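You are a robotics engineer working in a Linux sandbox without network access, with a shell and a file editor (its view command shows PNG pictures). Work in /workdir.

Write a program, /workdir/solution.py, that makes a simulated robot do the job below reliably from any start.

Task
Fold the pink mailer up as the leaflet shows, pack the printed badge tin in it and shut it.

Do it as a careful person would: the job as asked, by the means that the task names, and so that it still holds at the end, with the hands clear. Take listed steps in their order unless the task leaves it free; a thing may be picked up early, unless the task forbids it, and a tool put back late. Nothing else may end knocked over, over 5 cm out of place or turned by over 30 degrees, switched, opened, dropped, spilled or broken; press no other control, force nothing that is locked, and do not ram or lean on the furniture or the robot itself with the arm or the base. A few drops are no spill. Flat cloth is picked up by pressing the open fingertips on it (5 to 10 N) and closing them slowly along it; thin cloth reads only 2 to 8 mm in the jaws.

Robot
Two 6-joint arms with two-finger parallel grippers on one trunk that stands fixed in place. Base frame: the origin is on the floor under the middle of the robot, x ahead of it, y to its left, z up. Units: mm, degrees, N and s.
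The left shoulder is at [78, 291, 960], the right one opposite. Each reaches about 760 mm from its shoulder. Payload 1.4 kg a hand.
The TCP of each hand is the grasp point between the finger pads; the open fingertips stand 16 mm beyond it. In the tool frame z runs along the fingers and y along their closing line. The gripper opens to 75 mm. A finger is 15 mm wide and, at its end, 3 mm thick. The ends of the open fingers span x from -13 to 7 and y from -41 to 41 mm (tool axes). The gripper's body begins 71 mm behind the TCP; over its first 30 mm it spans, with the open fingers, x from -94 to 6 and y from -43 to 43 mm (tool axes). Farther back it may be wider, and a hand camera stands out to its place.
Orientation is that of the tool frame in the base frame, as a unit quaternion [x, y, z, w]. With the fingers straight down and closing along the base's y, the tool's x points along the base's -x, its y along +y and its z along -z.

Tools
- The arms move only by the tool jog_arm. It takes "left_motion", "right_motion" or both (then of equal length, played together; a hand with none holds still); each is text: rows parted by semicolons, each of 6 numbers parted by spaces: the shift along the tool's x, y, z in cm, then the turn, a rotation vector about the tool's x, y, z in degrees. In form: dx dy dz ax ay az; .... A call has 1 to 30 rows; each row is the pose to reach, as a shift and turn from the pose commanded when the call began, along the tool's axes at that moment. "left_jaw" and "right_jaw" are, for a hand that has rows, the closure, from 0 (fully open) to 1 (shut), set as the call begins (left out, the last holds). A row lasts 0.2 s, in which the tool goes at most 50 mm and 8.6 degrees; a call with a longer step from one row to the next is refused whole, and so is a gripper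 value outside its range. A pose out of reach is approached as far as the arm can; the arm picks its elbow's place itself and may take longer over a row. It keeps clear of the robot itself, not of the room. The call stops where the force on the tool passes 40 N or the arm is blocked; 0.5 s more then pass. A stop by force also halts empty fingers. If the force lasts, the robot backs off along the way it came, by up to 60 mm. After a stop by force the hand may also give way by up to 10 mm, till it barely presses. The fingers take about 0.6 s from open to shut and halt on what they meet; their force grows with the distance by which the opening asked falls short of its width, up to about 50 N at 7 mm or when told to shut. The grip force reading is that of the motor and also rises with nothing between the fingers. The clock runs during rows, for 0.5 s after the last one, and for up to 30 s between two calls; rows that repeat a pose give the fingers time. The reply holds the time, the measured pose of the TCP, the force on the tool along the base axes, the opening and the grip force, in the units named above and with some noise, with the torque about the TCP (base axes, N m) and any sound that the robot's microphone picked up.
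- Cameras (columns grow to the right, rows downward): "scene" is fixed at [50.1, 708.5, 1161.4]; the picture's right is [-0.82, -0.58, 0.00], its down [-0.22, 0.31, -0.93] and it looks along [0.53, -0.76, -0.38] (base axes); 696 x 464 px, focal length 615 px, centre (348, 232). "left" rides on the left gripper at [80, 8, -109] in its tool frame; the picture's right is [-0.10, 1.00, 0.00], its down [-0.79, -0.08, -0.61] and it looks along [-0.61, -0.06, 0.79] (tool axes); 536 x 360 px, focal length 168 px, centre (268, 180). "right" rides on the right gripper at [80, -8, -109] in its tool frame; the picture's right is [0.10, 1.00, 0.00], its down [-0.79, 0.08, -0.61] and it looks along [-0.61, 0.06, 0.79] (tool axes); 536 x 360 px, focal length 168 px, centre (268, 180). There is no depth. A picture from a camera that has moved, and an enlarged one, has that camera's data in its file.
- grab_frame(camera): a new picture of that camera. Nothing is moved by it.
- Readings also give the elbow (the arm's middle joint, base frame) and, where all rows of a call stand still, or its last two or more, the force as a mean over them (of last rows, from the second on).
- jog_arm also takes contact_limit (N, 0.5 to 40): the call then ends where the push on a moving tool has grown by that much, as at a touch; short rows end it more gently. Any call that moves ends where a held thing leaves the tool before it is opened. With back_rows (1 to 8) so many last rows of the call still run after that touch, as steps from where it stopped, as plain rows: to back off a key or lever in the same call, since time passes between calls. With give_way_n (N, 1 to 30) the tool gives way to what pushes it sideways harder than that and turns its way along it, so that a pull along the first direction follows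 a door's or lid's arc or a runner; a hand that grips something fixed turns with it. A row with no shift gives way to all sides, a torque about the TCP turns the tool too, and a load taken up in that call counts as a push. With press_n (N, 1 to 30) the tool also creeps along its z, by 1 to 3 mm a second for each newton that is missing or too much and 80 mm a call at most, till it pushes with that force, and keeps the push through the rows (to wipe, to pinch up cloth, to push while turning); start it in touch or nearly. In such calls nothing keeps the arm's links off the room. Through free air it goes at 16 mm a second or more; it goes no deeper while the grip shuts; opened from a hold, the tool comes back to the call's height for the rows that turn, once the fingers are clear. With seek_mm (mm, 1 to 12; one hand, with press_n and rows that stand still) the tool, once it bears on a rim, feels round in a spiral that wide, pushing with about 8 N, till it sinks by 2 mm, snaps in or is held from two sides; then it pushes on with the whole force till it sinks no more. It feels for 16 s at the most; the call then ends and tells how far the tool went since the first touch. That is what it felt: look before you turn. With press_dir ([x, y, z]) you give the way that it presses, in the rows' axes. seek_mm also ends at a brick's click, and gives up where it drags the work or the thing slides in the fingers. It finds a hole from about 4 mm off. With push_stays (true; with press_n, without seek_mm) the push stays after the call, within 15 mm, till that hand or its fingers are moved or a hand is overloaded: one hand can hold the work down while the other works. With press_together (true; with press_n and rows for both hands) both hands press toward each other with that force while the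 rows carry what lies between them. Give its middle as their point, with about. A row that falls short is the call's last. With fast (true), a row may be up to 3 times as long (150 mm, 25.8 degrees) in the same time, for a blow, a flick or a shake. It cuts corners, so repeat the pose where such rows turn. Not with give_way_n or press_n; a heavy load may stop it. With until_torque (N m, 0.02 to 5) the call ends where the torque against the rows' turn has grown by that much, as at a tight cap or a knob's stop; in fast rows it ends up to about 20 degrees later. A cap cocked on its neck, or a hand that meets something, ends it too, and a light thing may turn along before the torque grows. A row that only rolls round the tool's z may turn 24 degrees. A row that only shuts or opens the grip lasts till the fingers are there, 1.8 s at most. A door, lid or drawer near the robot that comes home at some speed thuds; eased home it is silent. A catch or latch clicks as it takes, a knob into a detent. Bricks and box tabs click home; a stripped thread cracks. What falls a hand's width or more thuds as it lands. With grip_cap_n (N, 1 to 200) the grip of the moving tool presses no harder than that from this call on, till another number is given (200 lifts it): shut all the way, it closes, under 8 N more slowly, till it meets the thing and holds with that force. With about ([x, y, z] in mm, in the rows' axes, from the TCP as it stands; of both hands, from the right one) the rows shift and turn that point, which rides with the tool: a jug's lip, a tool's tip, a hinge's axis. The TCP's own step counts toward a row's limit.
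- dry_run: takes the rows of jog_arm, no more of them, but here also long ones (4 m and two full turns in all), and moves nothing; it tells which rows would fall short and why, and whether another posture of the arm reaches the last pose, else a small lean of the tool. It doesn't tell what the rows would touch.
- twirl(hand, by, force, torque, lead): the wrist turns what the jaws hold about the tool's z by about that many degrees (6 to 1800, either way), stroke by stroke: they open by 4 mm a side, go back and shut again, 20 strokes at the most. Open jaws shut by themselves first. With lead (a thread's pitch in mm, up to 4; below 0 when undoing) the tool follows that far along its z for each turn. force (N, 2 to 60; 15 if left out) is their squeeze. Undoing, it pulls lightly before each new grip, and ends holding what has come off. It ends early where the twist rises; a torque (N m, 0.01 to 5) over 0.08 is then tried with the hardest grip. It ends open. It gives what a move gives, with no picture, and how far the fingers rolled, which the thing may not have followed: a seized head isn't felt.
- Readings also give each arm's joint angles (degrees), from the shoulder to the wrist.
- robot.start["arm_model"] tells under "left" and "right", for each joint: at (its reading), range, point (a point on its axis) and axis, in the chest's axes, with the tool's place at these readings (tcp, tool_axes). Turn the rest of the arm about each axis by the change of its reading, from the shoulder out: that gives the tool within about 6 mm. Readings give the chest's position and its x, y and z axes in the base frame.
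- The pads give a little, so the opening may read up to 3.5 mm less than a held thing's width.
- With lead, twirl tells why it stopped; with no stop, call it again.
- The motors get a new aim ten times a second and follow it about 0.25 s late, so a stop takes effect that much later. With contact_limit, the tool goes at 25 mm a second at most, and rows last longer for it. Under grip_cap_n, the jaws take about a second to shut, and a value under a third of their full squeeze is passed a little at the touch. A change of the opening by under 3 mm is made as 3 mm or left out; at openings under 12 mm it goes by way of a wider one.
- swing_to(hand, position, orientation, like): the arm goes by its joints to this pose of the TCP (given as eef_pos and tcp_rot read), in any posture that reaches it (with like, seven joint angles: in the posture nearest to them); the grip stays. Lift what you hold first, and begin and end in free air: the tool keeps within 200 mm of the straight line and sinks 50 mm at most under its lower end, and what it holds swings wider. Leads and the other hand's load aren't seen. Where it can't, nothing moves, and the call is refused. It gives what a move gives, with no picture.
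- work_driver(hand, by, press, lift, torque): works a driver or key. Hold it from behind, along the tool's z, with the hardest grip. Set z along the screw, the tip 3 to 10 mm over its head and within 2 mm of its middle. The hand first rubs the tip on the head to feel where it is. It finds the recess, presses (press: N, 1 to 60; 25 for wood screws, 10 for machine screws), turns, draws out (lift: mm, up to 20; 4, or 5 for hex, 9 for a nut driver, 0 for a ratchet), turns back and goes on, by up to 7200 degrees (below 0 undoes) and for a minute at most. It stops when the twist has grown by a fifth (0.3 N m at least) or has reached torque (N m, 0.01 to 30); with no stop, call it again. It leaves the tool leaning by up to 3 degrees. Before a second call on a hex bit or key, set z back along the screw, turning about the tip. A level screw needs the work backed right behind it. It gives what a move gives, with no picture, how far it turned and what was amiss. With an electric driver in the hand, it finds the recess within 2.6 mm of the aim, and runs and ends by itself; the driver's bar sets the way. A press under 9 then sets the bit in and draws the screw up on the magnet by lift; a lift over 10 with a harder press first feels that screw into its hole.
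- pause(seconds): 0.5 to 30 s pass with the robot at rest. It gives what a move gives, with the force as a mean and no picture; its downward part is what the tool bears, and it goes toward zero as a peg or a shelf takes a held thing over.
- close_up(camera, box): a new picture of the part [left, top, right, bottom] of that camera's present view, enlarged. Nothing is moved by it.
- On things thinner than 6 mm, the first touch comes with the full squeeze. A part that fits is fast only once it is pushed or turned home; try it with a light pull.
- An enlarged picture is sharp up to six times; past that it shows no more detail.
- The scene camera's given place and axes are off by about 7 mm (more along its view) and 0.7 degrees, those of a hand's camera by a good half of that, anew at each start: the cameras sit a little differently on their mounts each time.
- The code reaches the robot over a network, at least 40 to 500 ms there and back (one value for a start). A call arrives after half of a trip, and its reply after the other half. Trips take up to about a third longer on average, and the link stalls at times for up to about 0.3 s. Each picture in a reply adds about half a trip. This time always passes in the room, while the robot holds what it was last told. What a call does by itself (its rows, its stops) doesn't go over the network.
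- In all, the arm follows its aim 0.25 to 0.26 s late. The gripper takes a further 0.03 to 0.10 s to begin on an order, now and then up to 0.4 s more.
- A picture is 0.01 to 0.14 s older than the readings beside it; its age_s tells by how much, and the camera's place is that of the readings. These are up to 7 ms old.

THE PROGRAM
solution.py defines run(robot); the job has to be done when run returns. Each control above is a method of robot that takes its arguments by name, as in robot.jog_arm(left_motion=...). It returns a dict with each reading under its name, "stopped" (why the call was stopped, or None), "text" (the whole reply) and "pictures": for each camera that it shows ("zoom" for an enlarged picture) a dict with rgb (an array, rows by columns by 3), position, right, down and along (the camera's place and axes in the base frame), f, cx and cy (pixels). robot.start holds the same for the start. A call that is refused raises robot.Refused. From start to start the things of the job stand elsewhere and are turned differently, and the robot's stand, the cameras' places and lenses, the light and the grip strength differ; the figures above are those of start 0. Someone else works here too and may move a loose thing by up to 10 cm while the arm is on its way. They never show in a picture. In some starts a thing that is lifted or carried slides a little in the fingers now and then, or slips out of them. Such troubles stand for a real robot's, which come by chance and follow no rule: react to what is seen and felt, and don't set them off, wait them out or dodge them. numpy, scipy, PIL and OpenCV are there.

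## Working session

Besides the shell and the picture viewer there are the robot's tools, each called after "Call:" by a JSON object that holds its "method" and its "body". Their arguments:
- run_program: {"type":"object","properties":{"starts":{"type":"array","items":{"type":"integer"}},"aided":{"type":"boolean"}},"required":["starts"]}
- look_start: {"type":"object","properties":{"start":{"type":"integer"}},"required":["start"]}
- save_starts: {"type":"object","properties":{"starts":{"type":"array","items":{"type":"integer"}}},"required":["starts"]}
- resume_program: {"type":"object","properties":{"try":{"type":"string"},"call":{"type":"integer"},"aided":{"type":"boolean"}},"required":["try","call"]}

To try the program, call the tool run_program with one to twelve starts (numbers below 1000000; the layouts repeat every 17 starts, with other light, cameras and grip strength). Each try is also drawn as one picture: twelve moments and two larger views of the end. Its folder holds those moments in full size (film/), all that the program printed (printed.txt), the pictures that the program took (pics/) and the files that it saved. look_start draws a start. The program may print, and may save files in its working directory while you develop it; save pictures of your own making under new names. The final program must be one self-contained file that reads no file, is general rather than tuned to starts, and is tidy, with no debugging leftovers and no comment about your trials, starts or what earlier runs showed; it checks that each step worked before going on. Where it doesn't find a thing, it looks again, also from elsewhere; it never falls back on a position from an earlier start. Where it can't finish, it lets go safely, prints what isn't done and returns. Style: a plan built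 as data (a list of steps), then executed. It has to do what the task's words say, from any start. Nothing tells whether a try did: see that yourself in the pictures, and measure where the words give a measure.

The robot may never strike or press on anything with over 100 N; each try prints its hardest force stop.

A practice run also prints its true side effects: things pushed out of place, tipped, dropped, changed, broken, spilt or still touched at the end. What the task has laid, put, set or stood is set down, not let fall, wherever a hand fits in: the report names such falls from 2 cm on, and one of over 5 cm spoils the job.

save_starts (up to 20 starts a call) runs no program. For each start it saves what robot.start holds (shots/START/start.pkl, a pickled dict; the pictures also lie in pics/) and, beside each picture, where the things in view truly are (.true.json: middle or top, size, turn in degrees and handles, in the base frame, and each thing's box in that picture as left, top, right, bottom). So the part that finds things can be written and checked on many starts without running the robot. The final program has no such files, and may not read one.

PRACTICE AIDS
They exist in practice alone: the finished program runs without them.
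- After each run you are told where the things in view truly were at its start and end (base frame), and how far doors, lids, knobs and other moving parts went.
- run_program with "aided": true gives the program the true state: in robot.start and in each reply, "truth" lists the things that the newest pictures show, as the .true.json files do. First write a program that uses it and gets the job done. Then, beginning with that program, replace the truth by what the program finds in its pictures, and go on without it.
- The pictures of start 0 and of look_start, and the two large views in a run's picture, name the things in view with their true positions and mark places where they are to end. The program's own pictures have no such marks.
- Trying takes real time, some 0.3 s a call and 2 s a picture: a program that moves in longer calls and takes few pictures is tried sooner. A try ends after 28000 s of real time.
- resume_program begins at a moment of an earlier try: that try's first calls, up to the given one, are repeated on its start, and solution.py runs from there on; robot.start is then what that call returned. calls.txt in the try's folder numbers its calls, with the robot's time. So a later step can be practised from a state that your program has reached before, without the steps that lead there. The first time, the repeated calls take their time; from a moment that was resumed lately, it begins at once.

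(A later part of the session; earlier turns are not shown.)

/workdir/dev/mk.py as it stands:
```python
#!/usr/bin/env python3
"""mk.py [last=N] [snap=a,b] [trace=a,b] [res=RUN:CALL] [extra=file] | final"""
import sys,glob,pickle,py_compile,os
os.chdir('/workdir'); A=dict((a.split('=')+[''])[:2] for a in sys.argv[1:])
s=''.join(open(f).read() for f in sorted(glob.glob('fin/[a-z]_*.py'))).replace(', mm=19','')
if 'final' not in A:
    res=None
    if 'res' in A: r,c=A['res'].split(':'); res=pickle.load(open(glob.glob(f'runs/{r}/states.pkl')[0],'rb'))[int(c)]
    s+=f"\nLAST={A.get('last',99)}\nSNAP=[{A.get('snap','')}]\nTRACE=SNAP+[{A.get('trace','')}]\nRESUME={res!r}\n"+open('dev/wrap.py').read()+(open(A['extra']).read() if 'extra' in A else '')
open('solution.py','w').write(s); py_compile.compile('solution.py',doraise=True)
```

```bash
cd /workdir && python3 dev/mk.py final && awk 'length>120' solution.py | head && wc -l solution.py && python3 dev/mock.py 2 | tail -5 && cp -r fin tmp/fin_072 && cp solution.py tmp/final_072.py; head -30 solution.py
```

```text
1914 solution.py
The mailer is folded, packed and shut.
[array([0.00270835, 0.00029312]), array([0.00843396, 0.00036124])]
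mock ok t=1272 calls=569
"""Folds the pink mailer up from its flat blank, packs the badge tin in it and shuts it."""
import contextlib
import itertools
import math
import re
from collections import namedtuple

import cv2
import numpy as np
from scipy.optimize import least_squares, minimize
from scipy.spatial.transform import Rotation

# ---------------------------------------------------------------- poses (mm, degrees)

X, Y, Z = np.eye(3)
inv, norm, ramp = np.linalg.inv, np.linalg.norm, np.interp
TABLE = 740.0


def sin(degrees):
    return math.sin(math.radians(degrees))


def cos(degrees):
    return math.cos(math.radians(degrees))


def unit(v):
    return np.asarray(v, float) / np.maximum(norm(v, axis=-1, keepdims=True), 1e-9)
```

Call:
{"method": "run_program", "body": {"starts": [68,69,70,71,72,73,74,75,78,79,81,82]}}

```text
start 68: the program ran to its end; ended at 1336 s after 581 calls; force stops 0; side effects: none; picture: runs/072_start68/film.png
truly, at the start (base frame, mm): pink mailer middle [453.0, 84.0, 741.0], turned -43.0 degrees; printed badge tin middle [498.0, -179.0, 752.0], turned 51.0 degrees; pink mailer inside top [455.0, 87.0, 743.0], turned -43.0 degrees; pink mailer left outer wall middle [365.0, 166.0, 741.0], turned to -0.0 degrees (shut 90.0, open 0.0); pink mailer left wall top middle [343.0, 186.0, 741.0], turned to 0.0 degrees (shut 90.0, open 0.0); pink mailer left inner wall middle [321.0, 206.0, 741.0], turned to 0.0 degrees (shut 90.0, open 0.0); pink mailer left front ear middle [313.0, 102.0, 741.0], turned to -0.0 degrees (shut 90.0, open 0.0); pink mailer left back ear middle [424.0, 222.0, 741.0], turned to 0.0 degrees (shut 90.0, open 0.0); pink mailer front wall middle [396.0, 23.0, 741.0], turned to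 0.0 degrees (shut 90.0, open 0.0); pink mailer back wall middle [509.0, 145.0, 741.0], turned to -0.0 degrees (shut 90.0, open 0.0); pink mailer left lid wing middle [491.0, 274.0, 741.0], turned to 0.0 degrees (shut 90.0, open 0.0); pink mailer lid middle [564.0, 205.0, 741.0], turned to -0.0 degrees (shut 90.0, open 0.0); pink mailer right outer wall middle [541.0, 3.0, 741.0], turned to -0.0 degrees (shut 90.0, open 0.0); pink mailer right front ear middle [481.0, -54.0, 741.0], turned to -0.0 degrees (shut 90.0, open 0.0); pink mailer right back ear middle [592.0, 66.0, 741.0], turned to 0.0 degrees (shut 90.0, open 0.0); pink mailer tuck flap middle [617.0, 262.0, 741.0], turned to -0.0 degrees (shut 90.0, open 0.0)
truly, at the end (base frame, mm): pink mailer right wall top middle [373.0, -90.0, 795.0], turned to 89.8 degrees (shut 90.0, open 0.0); pink mailer left wall top middle [388.0, 90.0, 795.0], turned to 90.1 degrees (shut 90.0, open 0.0); pink mailer right outer wall middle [372.0, -93.0, 768.0], turned to 89.5 degrees (shut 90.0, open 0.0); pink mailer left outer wall middle [388.0, 93.0, 768.0], turned to 89.5 degrees (shut 90.0, open 0.0); pink mailer right lid wing middle [374.0, -82.0, 773.0], turned to 88.8 degrees (shut 90.0, open 0.0); pink mailer right inner wall middle [373.0, -86.0, 769.0], turned to 89.5 degrees (shut 90.0, open 0.0); pink mailer left inner wall middle [387.0, 86.0, 768.0], turned to 89.2 degrees (shut 90.0, open 0.0); pink mailer lid middle [381.0, 0.0, 792.0], turned to 91.3 degrees (shut 90.0, open 0.0); pink mailer front wall middle [324.0, 5.0, 768.0], turned to 89.4 degrees (shut 90.0, open 0.0); pink mailer back wall middle [436.0, -5.0, 768.0], turned to 91.1 degrees (shut 90.0, open 0.0)
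truly, parts that move: pink mailer left outer wall turns from 90 (shut) to 0 (open) degrees: -0 at the start, -0.1 to 90.5 on the way, 89.5 at the end; pink mailer left wall top turns from 90 (shut) to 0 (open) degrees: 0 at the start, 0 to 98.7 on the way, 90.1 at the end; pink mailer left inner wall turns from 90 (shut) to 0 (open) degrees: 0 at the start, 0 to 106.6 on the way, 89.2 at the end; pink mailer left front ear turns from 90 (shut) to 0 (open) degrees: -0 at the start, -32.9 to 172 on the way, 89.5 at the end; pink mailer left back ear turns from 90 (shut) to 0 (open) degrees: 0 at the start, -27.9 to 170.7 on the way, 89.5 at the end; pink mailer front wall turns from 90 (shut) to 0 (open) degrees: 0 at the start, 0 to 148 on the way, 89.4 at the end; pink mailer back wall turns from 90 (shut) to 0 (open) degrees: -0 at the start, -0 to 148.2 on the way, 91.1 at the end; pink mailer left lid wing turns from 90 (shut) to 0 (open) degrees: 0 at the start, 0 to 168 on the way, 89.5 at the end
The mailer is folded, packed and shut.

start 69: the program ran to its end; ended at 1517 s after 606 calls; force stops 0; side effects: none; picture: runs/072_start69/film.png
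truly, at the start (base frame, mm): pink mailer middle [372.0, 339.0, 741.0], turned -60.0 degrees; printed badge tin middle [361.0, -11.0, 752.0], turned -26.0 degrees; pink mailer inside top [375.0, 341.0, 743.0], turned -60.0 degrees; pink mailer front wall middle [300.0, 298.0, 741.0], turned to 0.0 degrees (shut 90.0, open 0.0); pink mailer left front ear middle [243.0, 397.0, 741.0], turned to -0.0 degrees (shut 90.0, open 0.0); pink mailer left outer wall middle [311.0, 443.0, 741.0], turned to -0.0 degrees (shut 90.0, open 0.0); pink mailer right front ear middle [359.0, 199.0, 741.0], turned to -0.0 degrees (shut 90.0, open 0.0); pink mailer left wall top middle [296.0, 469.0, 741.0], turned to 0.0 degrees (shut 90.0, open 0.0); pink mailer left inner wall middle [282.0, 494.0, 741.0], turned to 0.0 degrees (shut 90.0, open 0.0); pink mailer right outer wall middle [432.0, 236.0, 741.0], turned to -0.0 degrees (shut 90.0, open 0.0); pink mailer back wall middle [444.0, 381.0, 741.0], turned to -0.0 degrees (shut 90.0, open 0.0); pink mailer right wall top middle [447.0, 210.0, 741.0], turned to 0.0 degrees (shut 90.0, open 0.0); pink mailer left back ear middle [385.0, 479.0, 741.0], turned to 0.0 degrees (shut 90.0, open 0.0); pink mailer right inner wall middle [462.0, 184.0, 741.0], turned to 0.0 degrees (shut 90.0, open 0.0); pink mailer right back ear middle [500.0, 281.0, 741.0], turned to 0.0 degrees (shut 90.0, open 0.0); pink mailer lid middle [514.0, 422.0, 741.0], turned to -0.0 degrees (shut 90.0, open 0.0)
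truly, at the end (base frame, mm): pink mailer right wall top middle [389.0, -85.0, 795.0], turned to 89.9 degrees (shut 90.0, open 0.0); pink mailer left wall top middle [400.0, 95.0, 795.0], turned to 90.1 degrees (shut 90.0, open 0.0); pink mailer right outer wall middle [389.0, -88.0, 768.0], turned to 89.5 degrees (shut 90.0, open 0.0); pink mailer left outer wall middle [400.0, 99.0, 768.0], turned to 89.5 degrees (shut 90.0, open 0.0); pink mailer right lid wing middle [390.0, -77.0, 773.0], turned to 88.8 degrees (shut 90.0, open 0.0); pink mailer right inner wall middle [389.0, -81.0, 769.0], turned to 89.4 degrees (shut 90.0, open 0.0); pink mailer left inner wall middle [400.0, 91.0, 768.0], turned to 89.1 degrees (shut 90.0, open 0.0); pink mailer lid middle [395.0, 5.0, 792.0], turned to 91.2 degrees (shut 90.0, open 0.0); pink mailer front wall middle [338.0, 9.0, 768.0], turned to 89.3 degrees (shut 90.0, open 0.0); mailer leaflet middle [720.0, 181.0, 873.0], turned -94.0 degrees
truly, parts that move: pink mailer front wall turns from 90 (shut) to 0 (open) degrees: 0 at the start, 0 to 151.4 on the way, 89.3 at the end; pink mailer left front ear turns from 90 (shut) to 0 (open) degrees: -0 at the start, -44.7 to 172 on the way, 89.5 at the end; pink mailer left outer wall turns from 90 (shut) to 0 (open) degrees: -0 at the start, -9.9 to 90.5 on the way, 89.5 at the end; pink mailer right front ear turns from 90 (shut) to 0 (open) degrees: -0 at the start, -44.4 to 172 on the way, 89.5 at the end; pink mailer left wall top turns from 90 (shut) to 0 (open) degrees: 0 at the start, 0 to 98.9 on the way, 90.1 at the end; pink mailer left inner wall turns from 90 (shut) to 0 (open) degrees: 0 at the start, 0 to 107.5 on the way, 89.1 at the end; pink mailer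 right outer wall turns from 90 (shut) to 0 (open) degrees: -0 at the start, -0 to 90.5 on the way, 89.5 at the end; pink mailer back wall turns from 90 (shut) to 0 (open) degrees: -0 at the start, -0 to 148 on the way, 91.2 at the end
The mailer is folded, packed and shut.

start 70: the program ran to its end; ended at 1389 s after 613 calls; force stops 0; side effects: none; picture: runs/072_start70/film.png
truly, at the start (base frame, mm): pink mailer middle [308.0, 65.0, 741.0], turned 16.0 degrees; printed badge tin middle [326.0, -163.0, 752.0], turned 158.0 degrees; pink mailer inside top [306.0, 69.0, 743.0], turned 16.0 degrees; pink mailer front wall middle [331.0, -14.0, 741.0], turned to 0.0 degrees (shut 90.0, open 0.0); pink mailer back wall middle [285.0, 145.0, 741.0], turned to -0.0 degrees (shut 90.0, open 0.0); pink mailer left back ear middle [175.0, 112.0, 741.0], turned to 0.0 degrees (shut 90.0, open 0.0); pink mailer left front ear middle [220.0, -45.0, 741.0], turned to -0.0 degrees (shut 90.0, open 0.0); pink mailer left outer wall middle [192.0, 32.0, 741.0], turned to -0.0 degrees (shut 90.0, open 0.0); pink mailer left wall top middle [164.0, 24.0, 741.0], turned to -0.0 degrees (shut 90.0, open 0.0); pink mailer lid middle [262.0, 223.0, 741.0], turned to -0.0 degrees (shut 90.0, open 0.0); pink mailer left lid wing middle [164.0, 196.0, 741.0], turned to 0.0 degrees (shut 90.0, open 0.0); pink mailer right front ear middle [440.0, 19.0, 741.0], turned to -0.0 degrees (shut 90.0, open 0.0); pink mailer left inner wall middle [135.0, 16.0, 741.0], turned to -0.0 degrees (shut 90.0, open 0.0); pink mailer right back ear middle [395.0, 176.0, 741.0], turned to 0.0 degrees (shut 90.0, open 0.0); pink mailer right outer wall middle [423.0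, 99.0, 741.0], turned to -0.0 degrees (shut 90.0, open 0.0); pink mailer right lid wing middle [359.0, 252.0, 741.0], turned to 0.0 degrees (shut 90.0, open 0.0)
truly, at the end (base frame, mm): pink mailer right wall top middle [382.0, -90.0, 795.0], turned to 89.8 degrees (shut 90.0, open 0.0); pink mailer left wall top middle [400.0, 90.0, 795.0], turned to 89.8 degrees (shut 90.0, open 0.0); pink mailer right outer wall middle [382.0, -93.0, 768.0], turned to 89.5 degrees (shut 90.0, open 0.0); pink mailer right lid wing middle [384.0, -82.0, 773.0], turned to 88.8 degrees (shut 90.0, open 0.0); pink mailer right inner wall middle [383.0, -86.0, 769.0], turned to 89.5 degrees (shut 90.0, open 0.0); pink mailer left outer wall middle [400.0, 93.0, 768.0], turned to 89.5 degrees (shut 90.0, open 0.0); pink mailer left inner wall middle [400.0, 86.0, 769.0], turned to 89.5 degrees (shut 90.0, open 0.0); pink mailer lid middle [392.0, 0.0, 792.0], turned to 91.5 degrees (shut 90.0, open 0.0); pink mailer front wall middle [335.0, 6.0, 768.0], turned to 89.4 degrees (shut 90.0, open 0.0); mailer leaflet middle [706.0, 65.0, 873.0], turned -89.0 degrees
truly, parts that move: pink mailer front wall turns from 90 (shut) to 0 (open) degrees: 0 at the start, 0 to 147.5 on the way, 89.4 at the end; pink mailer back wall turns from 90 (shut) to 0 (open) degrees: -0 at the start, -0 to 148.2 on the way, 90.9 at the end; pink mailer left back ear turns from 90 (shut) to 0 (open) degrees: 0 at the start, -29.2 to 169.7 on the way, 89.5 at the end; pink mailer left front ear turns from 90 (shut) to 0 (open) degrees: -0 at the start, -31.1 to 172 on the way, 89.5 at the end; pink mailer left outer wall turns from 90 (shut) to 0 (open) degrees: -0 at the start, -0 to 90.5 on the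 way, 89.5 at the end; pink mailer left wall top turns from 90 (shut) to 0 (open) degrees: -0 at the start, -0 to 98.4 on the way, 89.8 at the end; pink mailer lid turns from 90 (shut) to 0 (open) degrees: -0 at the start, -6.6 to 91.5 on the way, 91.5 at the end; pink mailer left lid wing turns from 90 (shut) to 0 (open) degrees: 0 at the start, 0 to 167.6 on the way, 89.4 at the end
The mailer is folded, packed and shut.

start 71: the program ran to its end; ended at 1353 s after 612 calls; force stops 0; side effects: none; picture: runs/072_start71/film.png
truly, at the start (base frame, mm): pink mailer middle [467.0, 47.0, 741.0], turned 45.0 degrees; printed badge tin middle [502.0, -166.0, 752.0], turned 76.0 degrees; pink mailer inside top [464.0, 49.0, 743.0], turned 45.0 degrees; pink mailer lid middle [351.0, 163.0, 741.0], turned to -0.0 degrees (shut 90.0, open 0.0); pink mailer left lid wing middle [278.0, 93.0, 741.0], turned to 0.0 degrees (shut 90.0, open 0.0); pink mailer tuck flap middle [296.0, 218.0, 741.0], turned to -0.0 degrees (shut 90.0, open 0.0); pink mailer back wall middle [408.0, 106.0, 741.0], turned to -0.0 degrees (shut 90.0, open 0.0); pink mailer left back ear middle [328.0, 24.0, 741.0], turned to 0.0 degrees (shut 90.0, open 0.0); pink mailer right lid wing middle [422.0, 235.0, 741.0], turned to 0.0 degrees (shut 90.0, open 0.0); pink mailer right back ear middle [491.0, 185.0, 741.0], turned to 0.0 degrees (shut 90.0, open 0.0); pink mailer left outer wall middle [382.0, -38.0, 741.0], turned to -0.0 degrees (shut 90.0, open 0.0); pink mailer left wall top middle [360.0, -59.0, 741.0], turned to 0.0 degrees (shut 90.0, open 0.0); pink mailer left inner wall middle [340.0, -80.0, 741.0], turned to 0.0 degrees (shut 90.0, open 0.0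); pink mailer right outer wall middle [552.0, 131.0, 741.0], turned to -0.0 degrees (shut 90.0, open 0.0); pink mailer right wall top middle [573.0, 152.0, 741.0], turned to 0.0 degrees (shut 90.0, open 0.0); pink mailer front wall middle [525.0, -12.0, 741.0], turned to 0.0 degrees (shut 90.0, open 0.0)
truly, at the end (base frame, mm): pink mailer right wall top middle [374.0, -98.0, 795.0], turned to 90.0 degrees (shut 90.0, open 0.0); pink mailer left wall top middle [390.0, 82.0, 795.0], turned to 90.0 degrees (shut 90.0, open 0.0); pink mailer right outer wall middle [373.0, -101.0, 768.0], turned to 89.5 degrees (shut 90.0, open 0.0); pink mailer right lid wing middle [375.0, -90.0, 773.0], turned to 89.7 degrees (shut 90.0, open 0.0); pink mailer right inner wall middle [374.0, -94.0, 768.0], turned to 89.2 degrees (shut 90.0, open 0.0); pink mailer left outer wall middle [390.0, 85.0, 768.0], turned to 89.5 degrees (shut 90.0, open 0.0); pink mailer left lid wing middle [389.0, 74.0, 773.0], turned to 88.8 degrees (shut 90.0, open 0.0); pink mailer left inner wall middle [390.0, 78.0, 768.0], turned to 89.2 degrees (shut 90.0, open 0.0); pink mailer lid middle [382.0, -8.0, 792.0], turned to 91.4 degrees (shut 90.0, open 0.0); pink mailer front wall middle [325.0, -3.0, 768.0], turned to 89.4 degrees (shut 90.0, open 0.0)
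truly, parts that move: pink mailer lid turns from 90 (shut) to 0 (open) degrees: -0 at the start, -6.9 to 91.4 on the way, 91.4 at the end; pink mailer left lid wing turns from 90 (shut) to 0 (open) degrees: 0 at the start, 0 to 164.9 on the way, 88.8 at the end; pink mailer tuck flap turns from 90 (shut) to 0 (open) degrees: -0 at the start, -19.7 to 136.2 on the way, 88.1 at the end; pink mailer back wall turns from 90 (shut) to 0 (open) degrees: -0 at the start, -0 to 147.8 on the way, 91 at the end; pink mailer left back ear turns from 90 (shut) to 0 (open) degrees: 0 at the start, -27.9 to 171.7 on the way, 89.5 at the end; pink mailer right lid wing turns from 90 (shut) to 0 (open) degrees: 0 at the start, 0 to 166.3 on the way, 89.7 at the end; pink mailer right back ear turns from 90 (shut) to 0 (open) degrees: 0 at the start, -27.8 to 171.9 on the way, 89.5 at the end; pink mailer left outer wall turns from 90 (shut) to 0 (open) degrees: -0 at the start, -0 to 90.5 on the way, 89.5 at the end
The mailer is folded, packed and shut.

start 72: the program ran to its end; ended at 1577 s after 684 calls; force stops 0; side effects: none; picture: runs/072_start72/film.png
truly, at the start (base frame, mm): pink mailer middle [369.0, 231.0, 741.0], turned 35.0 degrees; printed badge tin middle [361.0, -168.0, 752.0], turned 177.0 degrees; pink mailer inside top [366.0, 234.0, 743.0], turned 35.0 degrees; pink mailer back wall middle [321.0, 299.0, 741.0], turned to -0.0 degrees (shut 90.0, open 0.0); pink mailer left front ear middle [321.0, 98.0, 741.0], turned to -0.0 degrees (shut 90.0, open 0.0); pink mailer left back ear middle [228.0, 232.0, 741.0], turned to 0.0 degrees (shut 90.0, open 0.0); pink mailer lid middle [275.0, 366.0, 741.0], turned to -0.0 degrees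 (shut 90.0, open 0.0); pink mailer left lid wing middle [191.0, 309.0, 741.0], turned to 0.0 degrees (shut 90.0, open 0.0); pink mailer left inner wall middle [222.0, 128.0, 741.0], turned to 0.0 degrees (shut 90.0, open 0.0); pink mailer left outer wall middle [270.0, 162.0, 741.0], turned to -0.0 degrees (shut 90.0, open 0.0); pink mailer left wall top middle [246.0, 145.0, 741.0], turned to 0.0 degrees (shut 90.0, open 0.0); pink mailer tuck flap middle [230.0, 429.0, 741.0], turned to -0.0 degrees (shut 90.0, open 0.0); pink mailer right back ear middle [416.0, 363.0, 741.0], turned to 0.0 degrees (shut 90.0, open 0.0); pink mailer right lid wing middle [357.0, 424.0, 741.0], turned to 0.0 degrees (shut 90.0, open 0.0); pink mailer front wall middle [416.0, 163.0, 741.0], turned to 0.0 degrees (shut 90.0, open 0.0); pink mailer right outer wall middle [467.0, 299.0, 741.0], turned to -0.0 degrees (shut 90.0, open 0.0)
truly, at the end (base frame, mm): pink mailer right wall top middle [379.0, -91.0, 795.0], turned to 90.2 degrees (shut 90.0, open 0.0); pink mailer left wall top middle [396.0, 89.0, 795.0], turned to 89.8 degrees (shut 90.0, open 0.0); pink mailer right outer wall middle [378.0, -94.0, 768.0], turned to 89.5 degrees (shut 90.0, open 0.0); pink mailer right lid wing middle [380.0, -82.0, 773.0], turned to 90.2 degrees (shut 90.0, open 0.0); pink mailer right inner wall middle [379.0, -87.0, 768.0], turned to 89.0 degrees (shut 90.0, open 0.0); pink mailer left outer wall middle [396.0, 92.0, 768.0], turned to 89.5 degrees (shut 90.0, open 0.0); pink mailer left inner wall middle [395.0, 85.0, 769.0], turned to 89.4 degrees (shut 90.0, open 0.0); pink mailer lid middle [388.0, -1.0, 792.0], turned to 91.5 degrees (shut 90.0, open 0.0); pink mailer front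 wall middle [331.0, 5.0, 768.0], turned to 89.4 degrees (shut 90.0, open 0.0); mailer leaflet middle [658.0, 223.0, 873.0], turned -100.0 degrees
truly, parts that move: pink mailer back wall turns from 90 (shut) to 0 (open) degrees: -0 at the start, -0 to 148.5 on the way, 91 at the end; pink mailer left front ear turns from 90 (shut) to 0 (open) degrees: -0 at the start, -40.1 to 172 on the way, 89.5 at the end; pink mailer left back ear turns from 90 (shut) to 0 (open) degrees: 0 at the start, -27.9 to 171.9 on the way, 89.5 at the end; pink mailer lid turns from 90 (shut) to 0 (open) degrees: -0 at the start, -6.4 to 91.5 on the way, 91.5 at the end; pink mailer left lid wing turns from 90 (shut) to 0 (open) degrees: 0 at the start, -1.9 to 165.9 on the way, 89 at the end; pink mailer left inner wall turns from 90 (shut) to 0 (open) degrees: 0 at the start, 0 to 109.3 on the way, 89.4 at the end; pink mailer left outer wall turns from 90 (shut) to 0 (open) degrees: -0 at the start, -10.3 to 90.5 on the way, 89.5 at the end; pink mailer left wall top turns from 90 (shut) to 0 (open) degrees: 0 at the start, 0 to 98.6 on the way, 89.8 at the end
The mailer is folded, packed and shut.

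start 73: the program ran to its end; ended at 1305 s after 575 calls; force stops 0; side effects: none; picture: runs/072_start73/film.png
truly, at the start (base frame, mm): pink mailer middle [353.0, 272.0, 741.0], turned -94.0 degrees; printed badge tin middle [410.0, -36.0, 752.0], turned -76.0 degrees; pink mailer inside top [357.0, 272.0, 743.0], turned -94.0 degrees; pink mailer left front ear middle [280.0, 393.0, 741.0], turned to -0.0 degrees (shut 90.0, open 0.0); pink mailer front wall middle [270.0, 278.0, 741.0], turned to 0.0 degrees (shut 90.0, open 0.0); pink mailer left outer wall middle [362.0, 392.0, 741.0], turned to -0.0 degrees (shut 90.0, open 0.0); pink mailer left wall top middle [364.0, 422.0, 741.0], turned to 0.0 degrees (shut 90.0, open 0.0); pink mailer left inner wall middle [366.0, 451.0, 741.0], turned to 0.0 degrees (shut 90.0, open 0.0); pink mailer left back ear middle [443.0, 381.0, 741.0], turned to 0.0 degrees (shut 90.0, open 0.0); pink mailer back wall middle [436.0, 266.0, 741.0], turned to -0.0 degrees (shut 90.0, open 0.0); pink mailer right front ear middle [263.0, 164.0, 741.0], turned to -0.0 degrees (shut 90.0, open 0.0); pink mailer right outer wall middle [344.0, 153.0, 741.0], turned to -0.0 degrees (shut 90.0, open 0.0); pink mailer right wall top middle [342.0, 123.0, 741.0], turned to 0.0 degrees (shut 90.0, open 0.0); pink mailer right back ear middle [426.0, 152.0, 741.0], turned to 0.0 degrees (shut 90.0, open 0.0); pink mailer left lid wing middle [525.0, 361.0, 741.0], turned to 0.0 degrees (shut 90.0, open 0.0); pink mailer lid middle [517.0, 260.0, 741.0], turned to -0.0 degrees (shut 90.0, open 0.0)
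truly, at the end (base frame, mm): pink mailer left wall top middle [393.0, 90.0, 795.0], turned to 90.0 degrees (shut 90.0, open 0.0); pink mailer right wall top middle [379.0, -90.0, 795.0], turned to 89.2 degrees (shut 90.0, open 0.0); pink mailer left outer wall middle [393.0, 93.0, 768.0], turned to 89.5 degrees (shut 90.0, open 0.0); pink mailer right outer wall middle [379.0, -93.0, 768.0], turned to 89.5 degrees (shut 90.0, open 0.0); pink mailer left inner wall middle [393.0, 86.0, 768.0], turned to 89.2 degrees (shut 90.0, open 0.0); pink mailer right lid wing middle [380.0, -82.0, 773.0], turned to 88.8 degrees (shut 90.0, open 0.0); pink mailer right inner wall middle [379.0, -86.0, 769.0], turned to 90.0 degrees (shut 90.0, open 0.0); pink mailer lid middle [387.0, 0.0, 792.0], turned to 91.3 degrees (shut 90.0, open 0.0); pink mailer front wall middle [329.0, 4.0, 768.0], turned to 89.4 degrees (shut 90.0, open 0.0); mailer leaflet middle [738.0, 255.0, 873.0], turned -97.0 degrees
truly, parts that move: pink mailer left front ear turns from 90 (shut) to 0 (open) degrees: -0 at the start, -45.5 to 172 on the way, 89.5 at the end; pink mailer front wall turns from 90 (shut) to 0 (open) degrees: 0 at the start, 0 to 151.4 on the way, 89.4 at the end; pink mailer left outer wall turns from 90 (shut) to 0 (open) degrees: -0 at the start, -0 to 90.5 on the way, 89.5 at the end; pink mailer left wall top turns from 90 (shut) to 0 (open) degrees: 0 at the start, 0 to 98.7 on the way, 90 at the end; pink mailer left inner wall turns from 90 (shut) to 0 (open) degrees: 0 at the start, 0 to 110.2 on the way, 89.2 at the end; pink mailer left back ear turns from 90 (shut) to 0 (open) degrees: 0 at the start, -28.1 to 172 on the way, 89.5 at the end; pink mailer back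 wall turns from 90 (shut) to 0 (open) degrees: -0 at the start, -0 to 148.4 on the way, 91.1 at the end; pink mailer right front ear turns from 90 (shut) to 0 (open) degrees: -0 at the start, -45.2 to 172 on the way, 89.5 at the end
The mailer is folded, packed and shut.

start 74: the program ran to its end; ended at 1284 s after 574 calls; force stops 0; side effects: none; picture: runs/072_start74/film.png
truly, at the start (base frame, mm): pink mailer middle [455.0, 126.0, 741.0], turned -94.0 degrees; printed badge tin middle [486.0, -176.0, 752.0], turned 115.0 degrees; pink mailer inside top [459.0, 126.0, 743.0], turned -94.0 degrees; pink mailer left front ear middle [381.0, 245.0, 741.0], turned to -0.0 degrees (shut 90.0, open 0.0); pink mailer front wall middle [372.0, 131.0, 741.0], turned to 0.0 degrees (shut 90.0, open 0.0); pink mailer left outer wall middle [462.0, 246.0, 741.0], turned to -0.0 degrees (shut 90.0, open 0.0); pink mailer left wall top middle [464.0, 276.0, 741.0], turned to 0.0 degrees (shut 90.0, open 0.0); pink mailer left inner wall middle [466.0, 305.0, 741.0], turned to 0.0 degrees (shut 90.0, open 0.0); pink mailer right front ear middle [366.0, 17.0, 741.0], turned to -0.0 degrees (shut 90.0, open 0.0); pink mailer left back ear middle [544.0, 235.0, 741.0], turned to 0.0 degrees (shut 90.0, open 0.0); pink mailer back wall middle [538.0, 121.0, 741.0], turned to -0.0 degrees (shut 90.0, open 0.0); pink mailer right outer wall middle [447.0, 6.0, 741.0], turned to -0.0 degrees (shut 90.0, open 0.0); pink mailer right wall top middle [445.0, -24.0, 741.0], turned to 0.0 degrees (shut 90.0, open 0.0); pink mailer right back ear middle [529.0, 6.0, 741.0], turned to 0.0 degrees (shut 90.0, open 0.0); pink mailer right inner wall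 middle [444.0, -53.0, 741.0], turned to 0.0 degrees (shut 90.0, open 0.0); pink mailer left lid wing middle [627.0, 217.0, 741.0], turned to 0.0 degrees (shut 90.0, open 0.0)
truly, at the end (base frame, mm): pink mailer middle [382.0, 7.0, 741.0], turned -94.0 degrees; pink mailer right wall top middle [375.0, -83.0, 795.0], turned to 90.0 degrees (shut 90.0, open 0.0); pink mailer left wall top middle [388.0, 97.0, 795.0], turned to 90.0 degrees (shut 90.0, open 0.0); pink mailer right outer wall middle [375.0, -86.0, 768.0], turned to 89.5 degrees (shut 90.0, open 0.0); pink mailer left outer wall middle [388.0, 100.0, 768.0], turned to 89.5 degrees (shut 90.0, open 0.0); pink mailer right lid wing middle [376.0, -75.0, 773.0], turned to 89.7 degrees (shut 90.0, open 0.0); pink mailer right inner wall middle [376.0, -79.0, 768.0], turned to 89.3 degrees (shut 90.0, open 0.0); pink mailer left inner wall middle [388.0, 93.0, 768.0], turned to 89.2 degrees (shut 90.0, open 0.0); pink mailer lid middle [382.0, 7.0, 792.0], turned to 91.5 degrees (shut 90.0, open 0.0); pink mailer front wall middle [325.0, 11.0, 768.0], turned to 89.4 degrees (shut 90.0, open 0.0)
truly, parts that move: pink mailer left front ear turns from 90 (shut) to 0 (open) degrees: -0 at the start, -35.2 to 172 on the way, 89.5 at the end; pink mailer front wall turns from 90 (shut) to 0 (open) degrees: 0 at the start, 0 to 148.6 on the way, 89.4 at the end; pink mailer left outer wall turns from 90 (shut) to 0 (open) degrees: -0 at the start, -0 to 90.5 on the way, 89.5 at the end; pink mailer left wall top turns from 90 (shut) to 0 (open) degrees: 0 at the start, 0 to 99 on the way, 90 at the end; pink mailer left inner wall turns from 90 (shut) to 0 (open) degrees: 0 at the start, 0 to 108.6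 on the way, 89.2 at the end; pink mailer right front ear turns from 90 (shut) to 0 (open) degrees: -0 at the start, -34.2 to 172 on the way, 89.5 at the end; pink mailer left back ear turns from 90 (shut) to 0 (open) degrees: 0 at the start, -28.8 to 170.9 on the way, 89.5 at the end; pink mailer back wall turns from 90 (shut) to 0 (open) degrees: -0 at the start, -0 to 148.4 on the way, 91 at the end
The mailer is folded, packed and shut.

start 75: the program ran to its end; ended at 1357 s after 573 calls; force stops 0; side effects: none; picture: runs/072_start75/film.png
truly, at the start (base frame, mm): pink mailer middle [414.0, 132.0, 741.0], turned -99.0 degrees; printed badge tin middle [447.0, -218.0, 752.0], turned 117.0 degrees; pink mailer inside top [418.0, 131.0, 743.0], turned -99.0 degrees; pink mailer front wall middle [332.0, 144.0, 741.0], turned to 0.0 degrees (shut 90.0, open 0.0); pink mailer left front ear middle [350.0, 258.0, 741.0], turned to -0.0 degrees (shut 90.0, open 0.0); pink mailer right front ear middle [316.0, 31.0, 741.0], turned to -0.0 degrees (shut 90.0, open 0.0); pink mailer left outer wall middle [432.0, 251.0, 741.0], turned to -0.0 degrees (shut 90.0, open 0.0); pink mailer left wall top middle [436.0, 280.0, 741.0], turned to 0.0 degrees (shut 90.0, open 0.0); pink mailer right outer wall middle [396.0, 13.0, 741.0], turned to -0.0 degrees (shut 90.0, open 0.0); pink mailer left inner wall middle [441.0, 309.0, 741.0], turned to 0.0 degrees (shut 90.0, open 0.0); pink mailer back wall middle [496.0, 119.0, 741.0], turned to -0.0 degrees (shut 90.0, open 0.0); pink mailer right wall top middle [391.0, -16.0, 741.0], turned to 0.0 degrees (shut 90.0, open 0.0); pink mailer left back ear middle [512.0, 233.0, 741.0], turned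 to 0.0 degrees (shut 90.0, open 0.0); pink mailer right inner wall middle [387.0, -45.0, 741.0], turned to 0.0 degrees (shut 90.0, open 0.0); pink mailer right back ear middle [477.0, 6.0, 741.0], turned to 0.0 degrees (shut 90.0, open 0.0); pink mailer lid middle [576.0, 107.0, 741.0], turned to -0.0 degrees (shut 90.0, open 0.0)
truly, at the end (base frame, mm): pink mailer left wall top middle [405.0, 86.0, 795.0], turned to 90.0 degrees (shut 90.0, open 0.0); pink mailer right wall top middle [393.0, -94.0, 795.0], turned to 89.2 degrees (shut 90.0, open 0.0); pink mailer left outer wall middle [406.0, 89.0, 768.0], turned to 89.5 degrees (shut 90.0, open 0.0); pink mailer right outer wall middle [393.0, -97.0, 768.0], turned to 89.5 degrees (shut 90.0, open 0.0); pink mailer left inner wall middle [405.0, 82.0, 768.0], turned to 89.2 degrees (shut 90.0, open 0.0); pink mailer right lid wing middle [393.0, -86.0, 773.0], turned to 88.8 degrees (shut 90.0, open 0.0); pink mailer right inner wall middle [393.0, -90.0, 769.0], turned to 90.0 degrees (shut 90.0, open 0.0); pink mailer lid middle [400.0, -4.0, 792.0], turned to 91.2 degrees (shut 90.0, open 0.0); pink mailer front wall middle [342.0, 0.0, 768.0], turned to 89.3 degrees (shut 90.0, open 0.0)
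truly, parts that move: pink mailer front wall turns from 90 (shut) to 0 (open) degrees: 0 at the start, 0 to 147.6 on the way, 89.3 at the end; pink mailer left front ear turns from 90 (shut) to 0 (open) degrees: -0 at the start, -31.7 to 172 on the way, 89.5 at the end; pink mailer right front ear turns from 90 (shut) to 0 (open) degrees: -0 at the start, -30.3 to 172 on the way, 89.5 at the end; pink mailer left outer wall turns from 90 (shut) to 0 (open) degrees: -0 at the start, -0 to 90.5 on the way, 89.5 at the end; pink mailer left wall top turns from 90 (shut) to 0 (open) degrees: 0 at the start, 0 to 99.3 on the way, 90 at the end; pink mailer right outer wall turns from 90 (shut) to 0 (open) degrees: -0 at the start, -0 to 90.5 on the way, 89.5 at the end; pink mailer left inner wall turns from 90 (shut) to 0 (open) degrees: 0 at the start, 0 to 107.7 on the way, 89.2 at the end; pink mailer back wall turns from 90 (shut) to 0 (open) degrees: -0 at the start, -0 to 148 on the way, 91.2 at the end
The mailer is folded, packed and shut.

start 78: the program ran to its end; ended at 1380 s after 616 calls; force stops 0; side effects: none; picture: runs/072_start78/film.png
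truly, at the start (base frame, mm): pink mailer middle [350.0, 52.0, 741.0], turned -93.0 degrees; printed badge tin middle [387.0, -255.0, 752.0], turned 137.0 degrees; pink mailer inside top [354.0, 52.0, 743.0], turned -93.0 degrees; pink mailer right inner wall middle [341.0, -127.0, 741.0], turned to 0.0 degrees (shut 90.0, open 0.0); pink mailer right wall top middle [343.0, -98.0, 741.0], turned to 0.0 degrees (shut 90.0, open 0.0); pink mailer right outer wall middle [344.0, -68.0, 741.0], turned to -0.0 degrees (shut 90.0, open 0.0); pink mailer right back ear middle [426.0, -66.0, 741.0], turned to 0.0 degrees (shut 90.0, open 0.0); pink mailer right front ear middle [263.0, -58.0, 741.0], turned to -0.0 degrees (shut 90.0, open 0.0); small yellow t-shirt middle [347.0, 658.0, 775.0], its own corners (two of the hem, then the upper outer ends) [[269.0, 651.0, 745.0], [341.0, 661.0, 745.0], [398.0, 557.0, 745.0], [293.0, 733.0, 745.0]], the middle of its top edge [432.0, 634.0, 749.0], 21% lying open; pink mailer right lid wing middle [511.0, -57.0, 741.0], turned to 0.0 degrees (shut 90.0, open 0.0); pink mailer left inner wall middle [359.0, 231.0, 741.0], turned to 0.0 degrees (shut 90.0, open 0.0); shirt tote middle [452.0, 645.0, 770.0], turned -90.0 degrees; pink mailer left wall top middle [357.0, 202.0, 741.0], turned to 0.0 degrees (shut 90.0, open 0.0); pink mailer back wall middle [433.0, 48.0, 741.0], turned to -0.0 degrees (shut 90.0, open 0.0); pink mailer front wall middle [267.0, 56.0, 741.0], turned to 0.0 degrees (shut 90.0, open 0.0); pink mailer left front ear middle [274.0, 171.0, 741.0], turned to -0.0 degrees (shut 90.0, open 0.0)
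truly, at the end (base frame, mm): pink mailer right wall top middle [377.0, -90.0, 795.0], turned to 89.9 degrees (shut 90.0, open 0.0); pink mailer left wall top middle [393.0, 89.0, 795.0], turned to 89.8 degrees (shut 90.0, open 0.0); pink mailer right outer wall middle [377.0, -94.0, 768.0], turned to 89.5 degrees (shut 90.0, open 0.0); pink mailer right lid wing middle [378.0, -83.0, 773.0], turned to 88.8 degrees (shut 90.0, open 0.0); pink mailer left outer wall middle [394.0, 93.0, 768.0], turned to 89.5 degrees (shut 90.0, open 0.0); pink mailer left inner wall middle [393.0, 86.0, 769.0], turned to 89.4 degrees (shut 90.0, open 0.0); pink mailer lid middle [386.0, -1.0, 792.0], turned to 91.3 degrees (shut 90.0, open 0.0); pink mailer front wall middle [329.0, 5.0, 768.0], turned to 89.4 degrees (shut 90.0, open 0.0); mailer leaflet middle [748.0, -20.0, 873.0], turned -89.0 degrees
truly, parts that move: pink mailer right inner wall turns from 90 (shut) to 0 (open) degrees: 0 at the start, 0 to 109.2 on the way, 89.4 at the end; pink mailer right wall top turns from 90 (shut) to 0 (open) degrees: 0 at the start, -0.3 to 97.9 on the way, 89.9 at the end; pink mailer right outer wall turns from 90 (shut) to 0 (open) degrees: -0 at the start, -0 to 90.5 on the way, 89.5 at the end; pink mailer right back ear turns from 90 (shut) to 0 (open) degrees: 0 at the start, -27.9 to 172 on the way, 89.5 at the end; pink mailer right front ear turns from 90 (shut) to 0 (open) degrees: -0 at the start, -35.7 to 172 on the way, 89.5 at the end; pink mailer right lid wing turns from 90 (shut) to 0 (open) degrees: 0 at the start, 0 to 164.7 on the way, 88.8 at the end; pink mailer left inner wall turns from 90 (shut) to 0 (open) degrees: 0 at the start, 0 to 107.1 on the way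, 89.4 at the end; pink mailer left wall top turns from 90 (shut) to 0 (open) degrees: 0 at the start, 0 to 98.5 on the way, 89.8 at the end
The mailer is folded, packed and shut.

start 79: the program ran to its end; ended at 1620 s after 623 calls; force stops 0; side effects: none; picture: runs/072_start79/film.png
truly, at the start (base frame, mm): pink mailer middle [480.0, 286.0, 741.0], turned 61.0 degrees; printed badge tin middle [523.0, -117.0, 752.0], turned -58.0 degrees; pink mailer inside top [477.0, 288.0, 743.0], turned 61.0 degrees; pink mailer lid middle [336.0, 366.0, 741.0], turned to -0.0 degrees (shut 90.0, open 0.0); pink mailer right lid wing middle [384.0, 455.0, 741.0], turned to 0.0 degrees (shut 90.0, open 0.0); pink mailer tuck flap middle [268.0, 403.0, 741.0], turned to -0.0 degrees (shut 90.0, open 0.0); pink mailer back wall middle [407.0, 326.0, 741.0], turned to -0.0 degrees (shut 90.0, open 0.0); pink mailer right back ear middle [464.0, 426.0, 741.0], turned to 0.0 degrees (shut 90.0, open 0.0); pink mailer left lid wing middle [286.0, 278.0, 741.0], turned to 0.0 degrees (shut 90.0, open 0.0); pink mailer left back ear middle [353.0, 225.0, 741.0], turned to 0.0 degrees (shut 90.0, open 0.0); pink mailer right outer wall middle [538.0, 391.0, 741.0], turned to -0.0 degrees (shut 90.0, open 0.0); pink mailer right wall top middle [553.0, 417.0, 741.0], turned to 0.0 degrees (shut 90.0, open 0.0); pink mailer right inner wall middle [567.0, 443.0, 741.0], turned to 0.0 degrees (shut 90.0, open 0.0); pink mailer left outer wall middle [422.0, 181.0, 741.0], turned to -0.0 degrees (shut 90.0, open 0.0); pink mailer left wall top middle [408.0, 155.0, 741.0], turned to 0.0 degrees (shut 90.0, open 0.0); pink mailer front wall middle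 [553.0, 246.0, 741.0], turned to 0.0 degrees (shut 90.0, open 0.0)
truly, at the end (base frame, mm): pink mailer middle [381.0, 2.0, 741.0], turned -94.0 degrees; pink mailer right wall top middle [376.0, -88.0, 795.0], turned to 90.2 degrees (shut 90.0, open 0.0); pink mailer left wall top middle [387.0, 92.0, 795.0], turned to 89.8 degrees (shut 90.0, open 0.0); pink mailer right outer wall middle [375.0, -91.0, 768.0], turned to 89.5 degrees (shut 90.0, open 0.0); pink mailer left outer wall middle [387.0, 95.0, 768.0], turned to 89.5 degrees (shut 90.0, open 0.0); pink mailer right lid wing middle [376.0, -79.0, 773.0], turned to 91.3 degrees (shut 90.0, open 0.0); pink mailer right inner wall middle [376.0, -84.0, 768.0], turned to 89.1 degrees (shut 90.0, open 0.0); pink mailer left inner wall middle [387.0, 88.0, 769.0], turned to 89.4 degrees (shut 90.0, open 0.0); pink mailer lid middle [382.0, 2.0, 792.0], turned to 91.3 degrees (shut 90.0, open 0.0); pink mailer front wall middle [325.0, 6.0, 768.0], turned to 89.4 degrees (shut 90.0, open 0.0)
truly, parts that move: pink mailer lid turns from 90 (shut) to 0 (open) degrees: -0 at the start, -6.1 to 91.3 on the way, 91.3 at the end; pink mailer right lid wing turns from 90 (shut) to 0 (open) degrees: 0 at the start, 0 to 167.6 on the way, 91.3 at the end; pink mailer tuck flap turns from 90 (shut) to 0 (open) degrees: -0 at the start, -18.7 to 139.6 on the way, 88.2 at the end; pink mailer back wall turns from 90 (shut) to 0 (open) degrees: -0 at the start, -0 to 147.7 on the way, 91.1 at the end; pink mailer right back ear turns from 90 (shut) to 0 (open) degrees: 0 at the start, -27.8 to 169.9 on the way, 89.5 at the end; pink mailer left lid wing turns from 90 (shut) to 0 (open) degrees: 0 at the start,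 0 to 165.3 on the way, 88.9 at the end; pink mailer left back ear turns from 90 (shut) to 0 (open) degrees: 0 at the start, -28.1 to 169.7 on the way, 89.5 at the end; pink mailer right outer wall turns from 90 (shut) to 0 (open) degrees: -0 at the start, -0 to 90.5 on the way, 89.5 at the end
The mailer is folded, packed and shut.

start 81: the program ran to its end; ended at 1286 s after 574 calls; force stops 0; side effects: none; picture: runs/072_start81/film.png
truly, at the start (base frame, mm): pink mailer middle [420.0, 148.0, 741.0], turned -98.0 degrees; printed badge tin middle [464.0, -148.0, 752.0], turned -80.0 degrees; pink mailer inside top [424.0, 147.0, 743.0], turned -98.0 degrees; pink mailer left front ear middle [356.0, 273.0, 741.0], turned to -0.0 degrees (shut 90.0, open 0.0); pink mailer left outer wall middle [437.0, 267.0, 741.0], turned to -0.0 degrees (shut 90.0, open 0.0); pink mailer left wall top middle [442.0, 296.0, 741.0], turned to 0.0 degrees (shut 90.0, open 0.0); pink mailer left inner wall middle [446.0, 325.0, 741.0], turned to 0.0 degrees (shut 90.0, open 0.0); pink mailer front wall middle [338.0, 160.0, 741.0], turned to 0.0 degrees (shut 90.0, open 0.0); pink mailer left back ear middle [517.0, 250.0, 741.0], turned to 0.0 degrees (shut 90.0, open 0.0); pink mailer back wall middle [503.0, 136.0, 741.0], turned to -0.0 degrees (shut 90.0, open 0.0); pink mailer right front ear middle [323.0, 46.0, 741.0], turned to -0.0 degrees (shut 90.0, open 0.0); pink mailer left lid wing middle [599.0, 225.0, 741.0], turned to 0.0 degrees (shut 90.0, open 0.0); pink mailer right outer wall middle [403.0, 29.0, 741.0], turned to -0.0 degrees (shut 90.0, open 0.0); pink mailer lid middle [583.0, 125.0, 741.0], turned to -0.0 degrees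 (shut 90.0, open 0.0); pink mailer right wall top middle [399.0, 0.0, 741.0], turned to 0.0 degrees (shut 90.0, open 0.0); pink mailer right back ear middle [485.0, 23.0, 741.0], turned to 0.0 degrees (shut 90.0, open 0.0)
truly, at the end (base frame, mm): pink mailer middle [374.0, -3.0, 741.0], turned -95.0 degrees; pink mailer right wall top middle [367.0, -93.0, 795.0], turned to 89.8 degrees (shut 90.0, open 0.0); pink mailer left wall top middle [382.0, 87.0, 795.0], turned to 89.9 degrees (shut 90.0, open 0.0); pink mailer right outer wall middle [366.0, -96.0, 768.0], turned to 89.5 degrees (shut 90.0, open 0.0); pink mailer right lid wing middle [367.0, -85.0, 773.0], turned to 88.8 degrees (shut 90.0, open 0.0); pink mailer right inner wall middle [367.0, -89.0, 769.0], turned to 89.4 degrees (shut 90.0, open 0.0); pink mailer left outer wall middle [382.0, 90.0, 768.0], turned to 89.5 degrees (shut 90.0, open 0.0); pink mailer left inner wall middle [382.0, 83.0, 768.0], turned to 89.3 degrees (shut 90.0, open 0.0); pink mailer lid middle [375.0, -3.0, 792.0], turned to 91.2 degrees (shut 90.0, open 0.0); pink mailer front wall middle [318.0, 2.0, 768.0], turned to 89.3 degrees (shut 90.0, open 0.0)
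truly, parts that move: pink mailer left front ear turns from 90 (shut) to 0 (open) degrees: -0 at the start, -43.2 to 172 on the way, 89.5 at the end; pink mailer left outer wall turns from 90 (shut) to 0 (open) degrees: -0 at the start, -0 to 90.5 on the way, 89.5 at the end; pink mailer left wall top turns from 90 (shut) to 0 (open) degrees: 0 at the start, 0 to 98.7 on the way, 89.9 at the end; pink mailer left inner wall turns from 90 (shut) to 0 (open) degrees: 0 at the start, 0 to 105.9 on the way, 89.3 at the end; pink mailer front wall turns from 90 (shut) to 0 (open) degrees: 0 at the start, 0 to 150.9 on the way, 89.3 at the end; pink mailer left back ear turns from 90 (shut) to 0 (open) degrees: 0 at the start, -29.2 to 168 on the way, 89.5 at the end; pink mailer back wall turns from 90 (shut) to 0 (open) degrees: -0 at the start, -0 to 148.1 on the way, 91.2 at the end; pink mailer right front ear turns from 90 (shut) to 0 (open) degrees: -0 at the start, -42.9 to 172 on the way, 89.5 at the end
The mailer is folded, packed and shut.

start 82: the program ran to its end; ended at 855 s after 362 calls; force stops 1, the hardest at 40 N; side effects: none; picture: runs/072_start82/film.png
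truly, at the start (base frame, mm): pink mailer middle [470.0, 161.0, 741.0], turned -76.0 degrees; printed badge tin middle [520.0, -170.0, 752.0], turned 20.0 degrees; pink mailer inside top [474.0, 162.0, 743.0], turned -76.0 degrees; pink mailer left inner wall middle [427.0, 334.0, 741.0], turned to 0.0 degrees (shut 90.0, open 0.0); small yellow t-shirt middle [447.0, 708.0, 775.0], its own corners (two of the hem, then the upper outer ends) [[369.0, 701.0, 745.0], [441.0, 711.0, 745.0], [498.0, 607.0, 745.0], [393.0, 783.0, 745.0]], the middle of its top edge [532.0, 684.0, 749.0], 21% lying open; pink mailer left front ear middle [363.0, 252.0, 741.0], turned to -0.0 degrees (shut 90.0, open 0.0); pink mailer left wall top middle [434.0, 306.0, 741.0], turned to 0.0 degrees (shut 90.0, open 0.0); pink mailer left outer wall middle [441.0, 277.0, 741.0], turned to -0.0 degrees (shut 90.0, open 0.0); pink mailer left back ear middle [522.0, 292.0, 741.0], turned to 0.0 degrees (shut 90.0, open 0.0); shirt tote middle [552.0, 695.0, 770.0], turned -90.0 degrees
truly, at the end (base frame, mm): pink mailer middle [297.0, -119.0, 741.0], turned -36.0 degrees; printed badge tin middle [454.0, -290.0, 752.0], turned 90.0 degrees; pink mailer inside top [299.0, -115.0, 743.0], turned -36.0 degrees; pink mailer right lid wing middle [435.0, -100.0, 843.0], turned to 1.2 degrees (shut 90.0, open 0.0); pink mailer right inner wall middle [402.0, -194.0, 807.0], turned to 21.6 degrees (shut 90.0, open 0.0); pink mailer tuck flap middle [369.0, -18.0, 914.0], turned to -0.0 degrees (shut 90.0, open 0.0); pink mailer right wall top middle [407.0, -197.0, 779.0], turned to 42.7 degrees (shut 90.0, open 0.0); pink mailer lid middle [353.0, -41.0, 842.0], turned to -0.3 degrees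 (shut 90.0, open 0.0); pink mailer right back ear middle [396.0, -137.0, 774.0], turned to 88.4 degrees (shut 90.0, open 0.0); pink mailer right front ear middle [351.0, -198.0, 768.0], turned to 89.3 degrees (shut 90.0, open 0.0); pink mailer right outer wall middle [390.0, -185.0, 758.0], turned to 39.4 degrees (shut 90.0, open 0.0); pink mailer front wall middle [264.0, -166.0, 768.0], turned to 87.6 degrees (shut 90.0, open 0.0); pink mailer back wall middle [336.0, -65.0, 766.0], turned to 68.9 degrees (shut 90.0, open 0.0); pink mailer left lid wing middle [271.0, 18.0, 843.0], turned to -0.4 degrees (shut 90.0, open 0.0); pink mailer left back ear middle [249.0, -32.0, 774.0], turned to 90.7 degrees (shut 90.0, open 0.0); pink mailer left front ear middle [202.0, -91.0, 768.0], turned to 81.8 degrees (shut 90.0, open 0.0)
truly, parts that move: pink mailer left inner wall turns from 90 (shut) to 0 (open) degrees: 0 at the start, 0 to 1.3 on the way, 0.9 at the end; pink mailer left front ear turns from 90 (shut) to 0 (open) degrees: -0 at the start, -41.2 to 172 on the way, 81.8 at the end; pink mailer left wall top turns from 90 (shut) to 0 (open) degrees: 0 at the start, 0 to 5.7 on the way, 0.7 at the end; pink mailer left outer wall turns from 90 (shut) to 0 (open) degrees: -0 at the start, -10.3 to 54.4 on the way, 18.3 at the end; pink mailer left back ear turns from 90 (shut) to 0 (open) degrees: 0 at the start, -27.9 to 172 on the way, 90.7 at the end; pink mailer front wall turns from 90 (shut) to 0 (open) degrees: 0 at the start, 0 to 150.1 on the way, 87.6 at the end; pink mailer right front ear turns from 90 (shut) to 0 (open) degrees: -0 at the start, -40.7 to 172 on the way, 89.3 at the end; pink mailer right inner wall turns from 90 (shut) to 0 (open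) degrees: 0 at the start, 0 to 61.4 on the way, 21.6 at the end
Stopped: the mailer is not to be seen as expected. Not done: roll the right side over the ears and lock it; roll the left side over the ears and lock it; pack the tin; bring the left wing within reach; bend the left wing; crease the left wing; bring the right wing within reach; bend the right wing; crease the right wing; bend the tuck flap; crease the tuck flap; bring the box between the hands; crease the lid; tuck the flap in; press the lid home; take the hands away.
```

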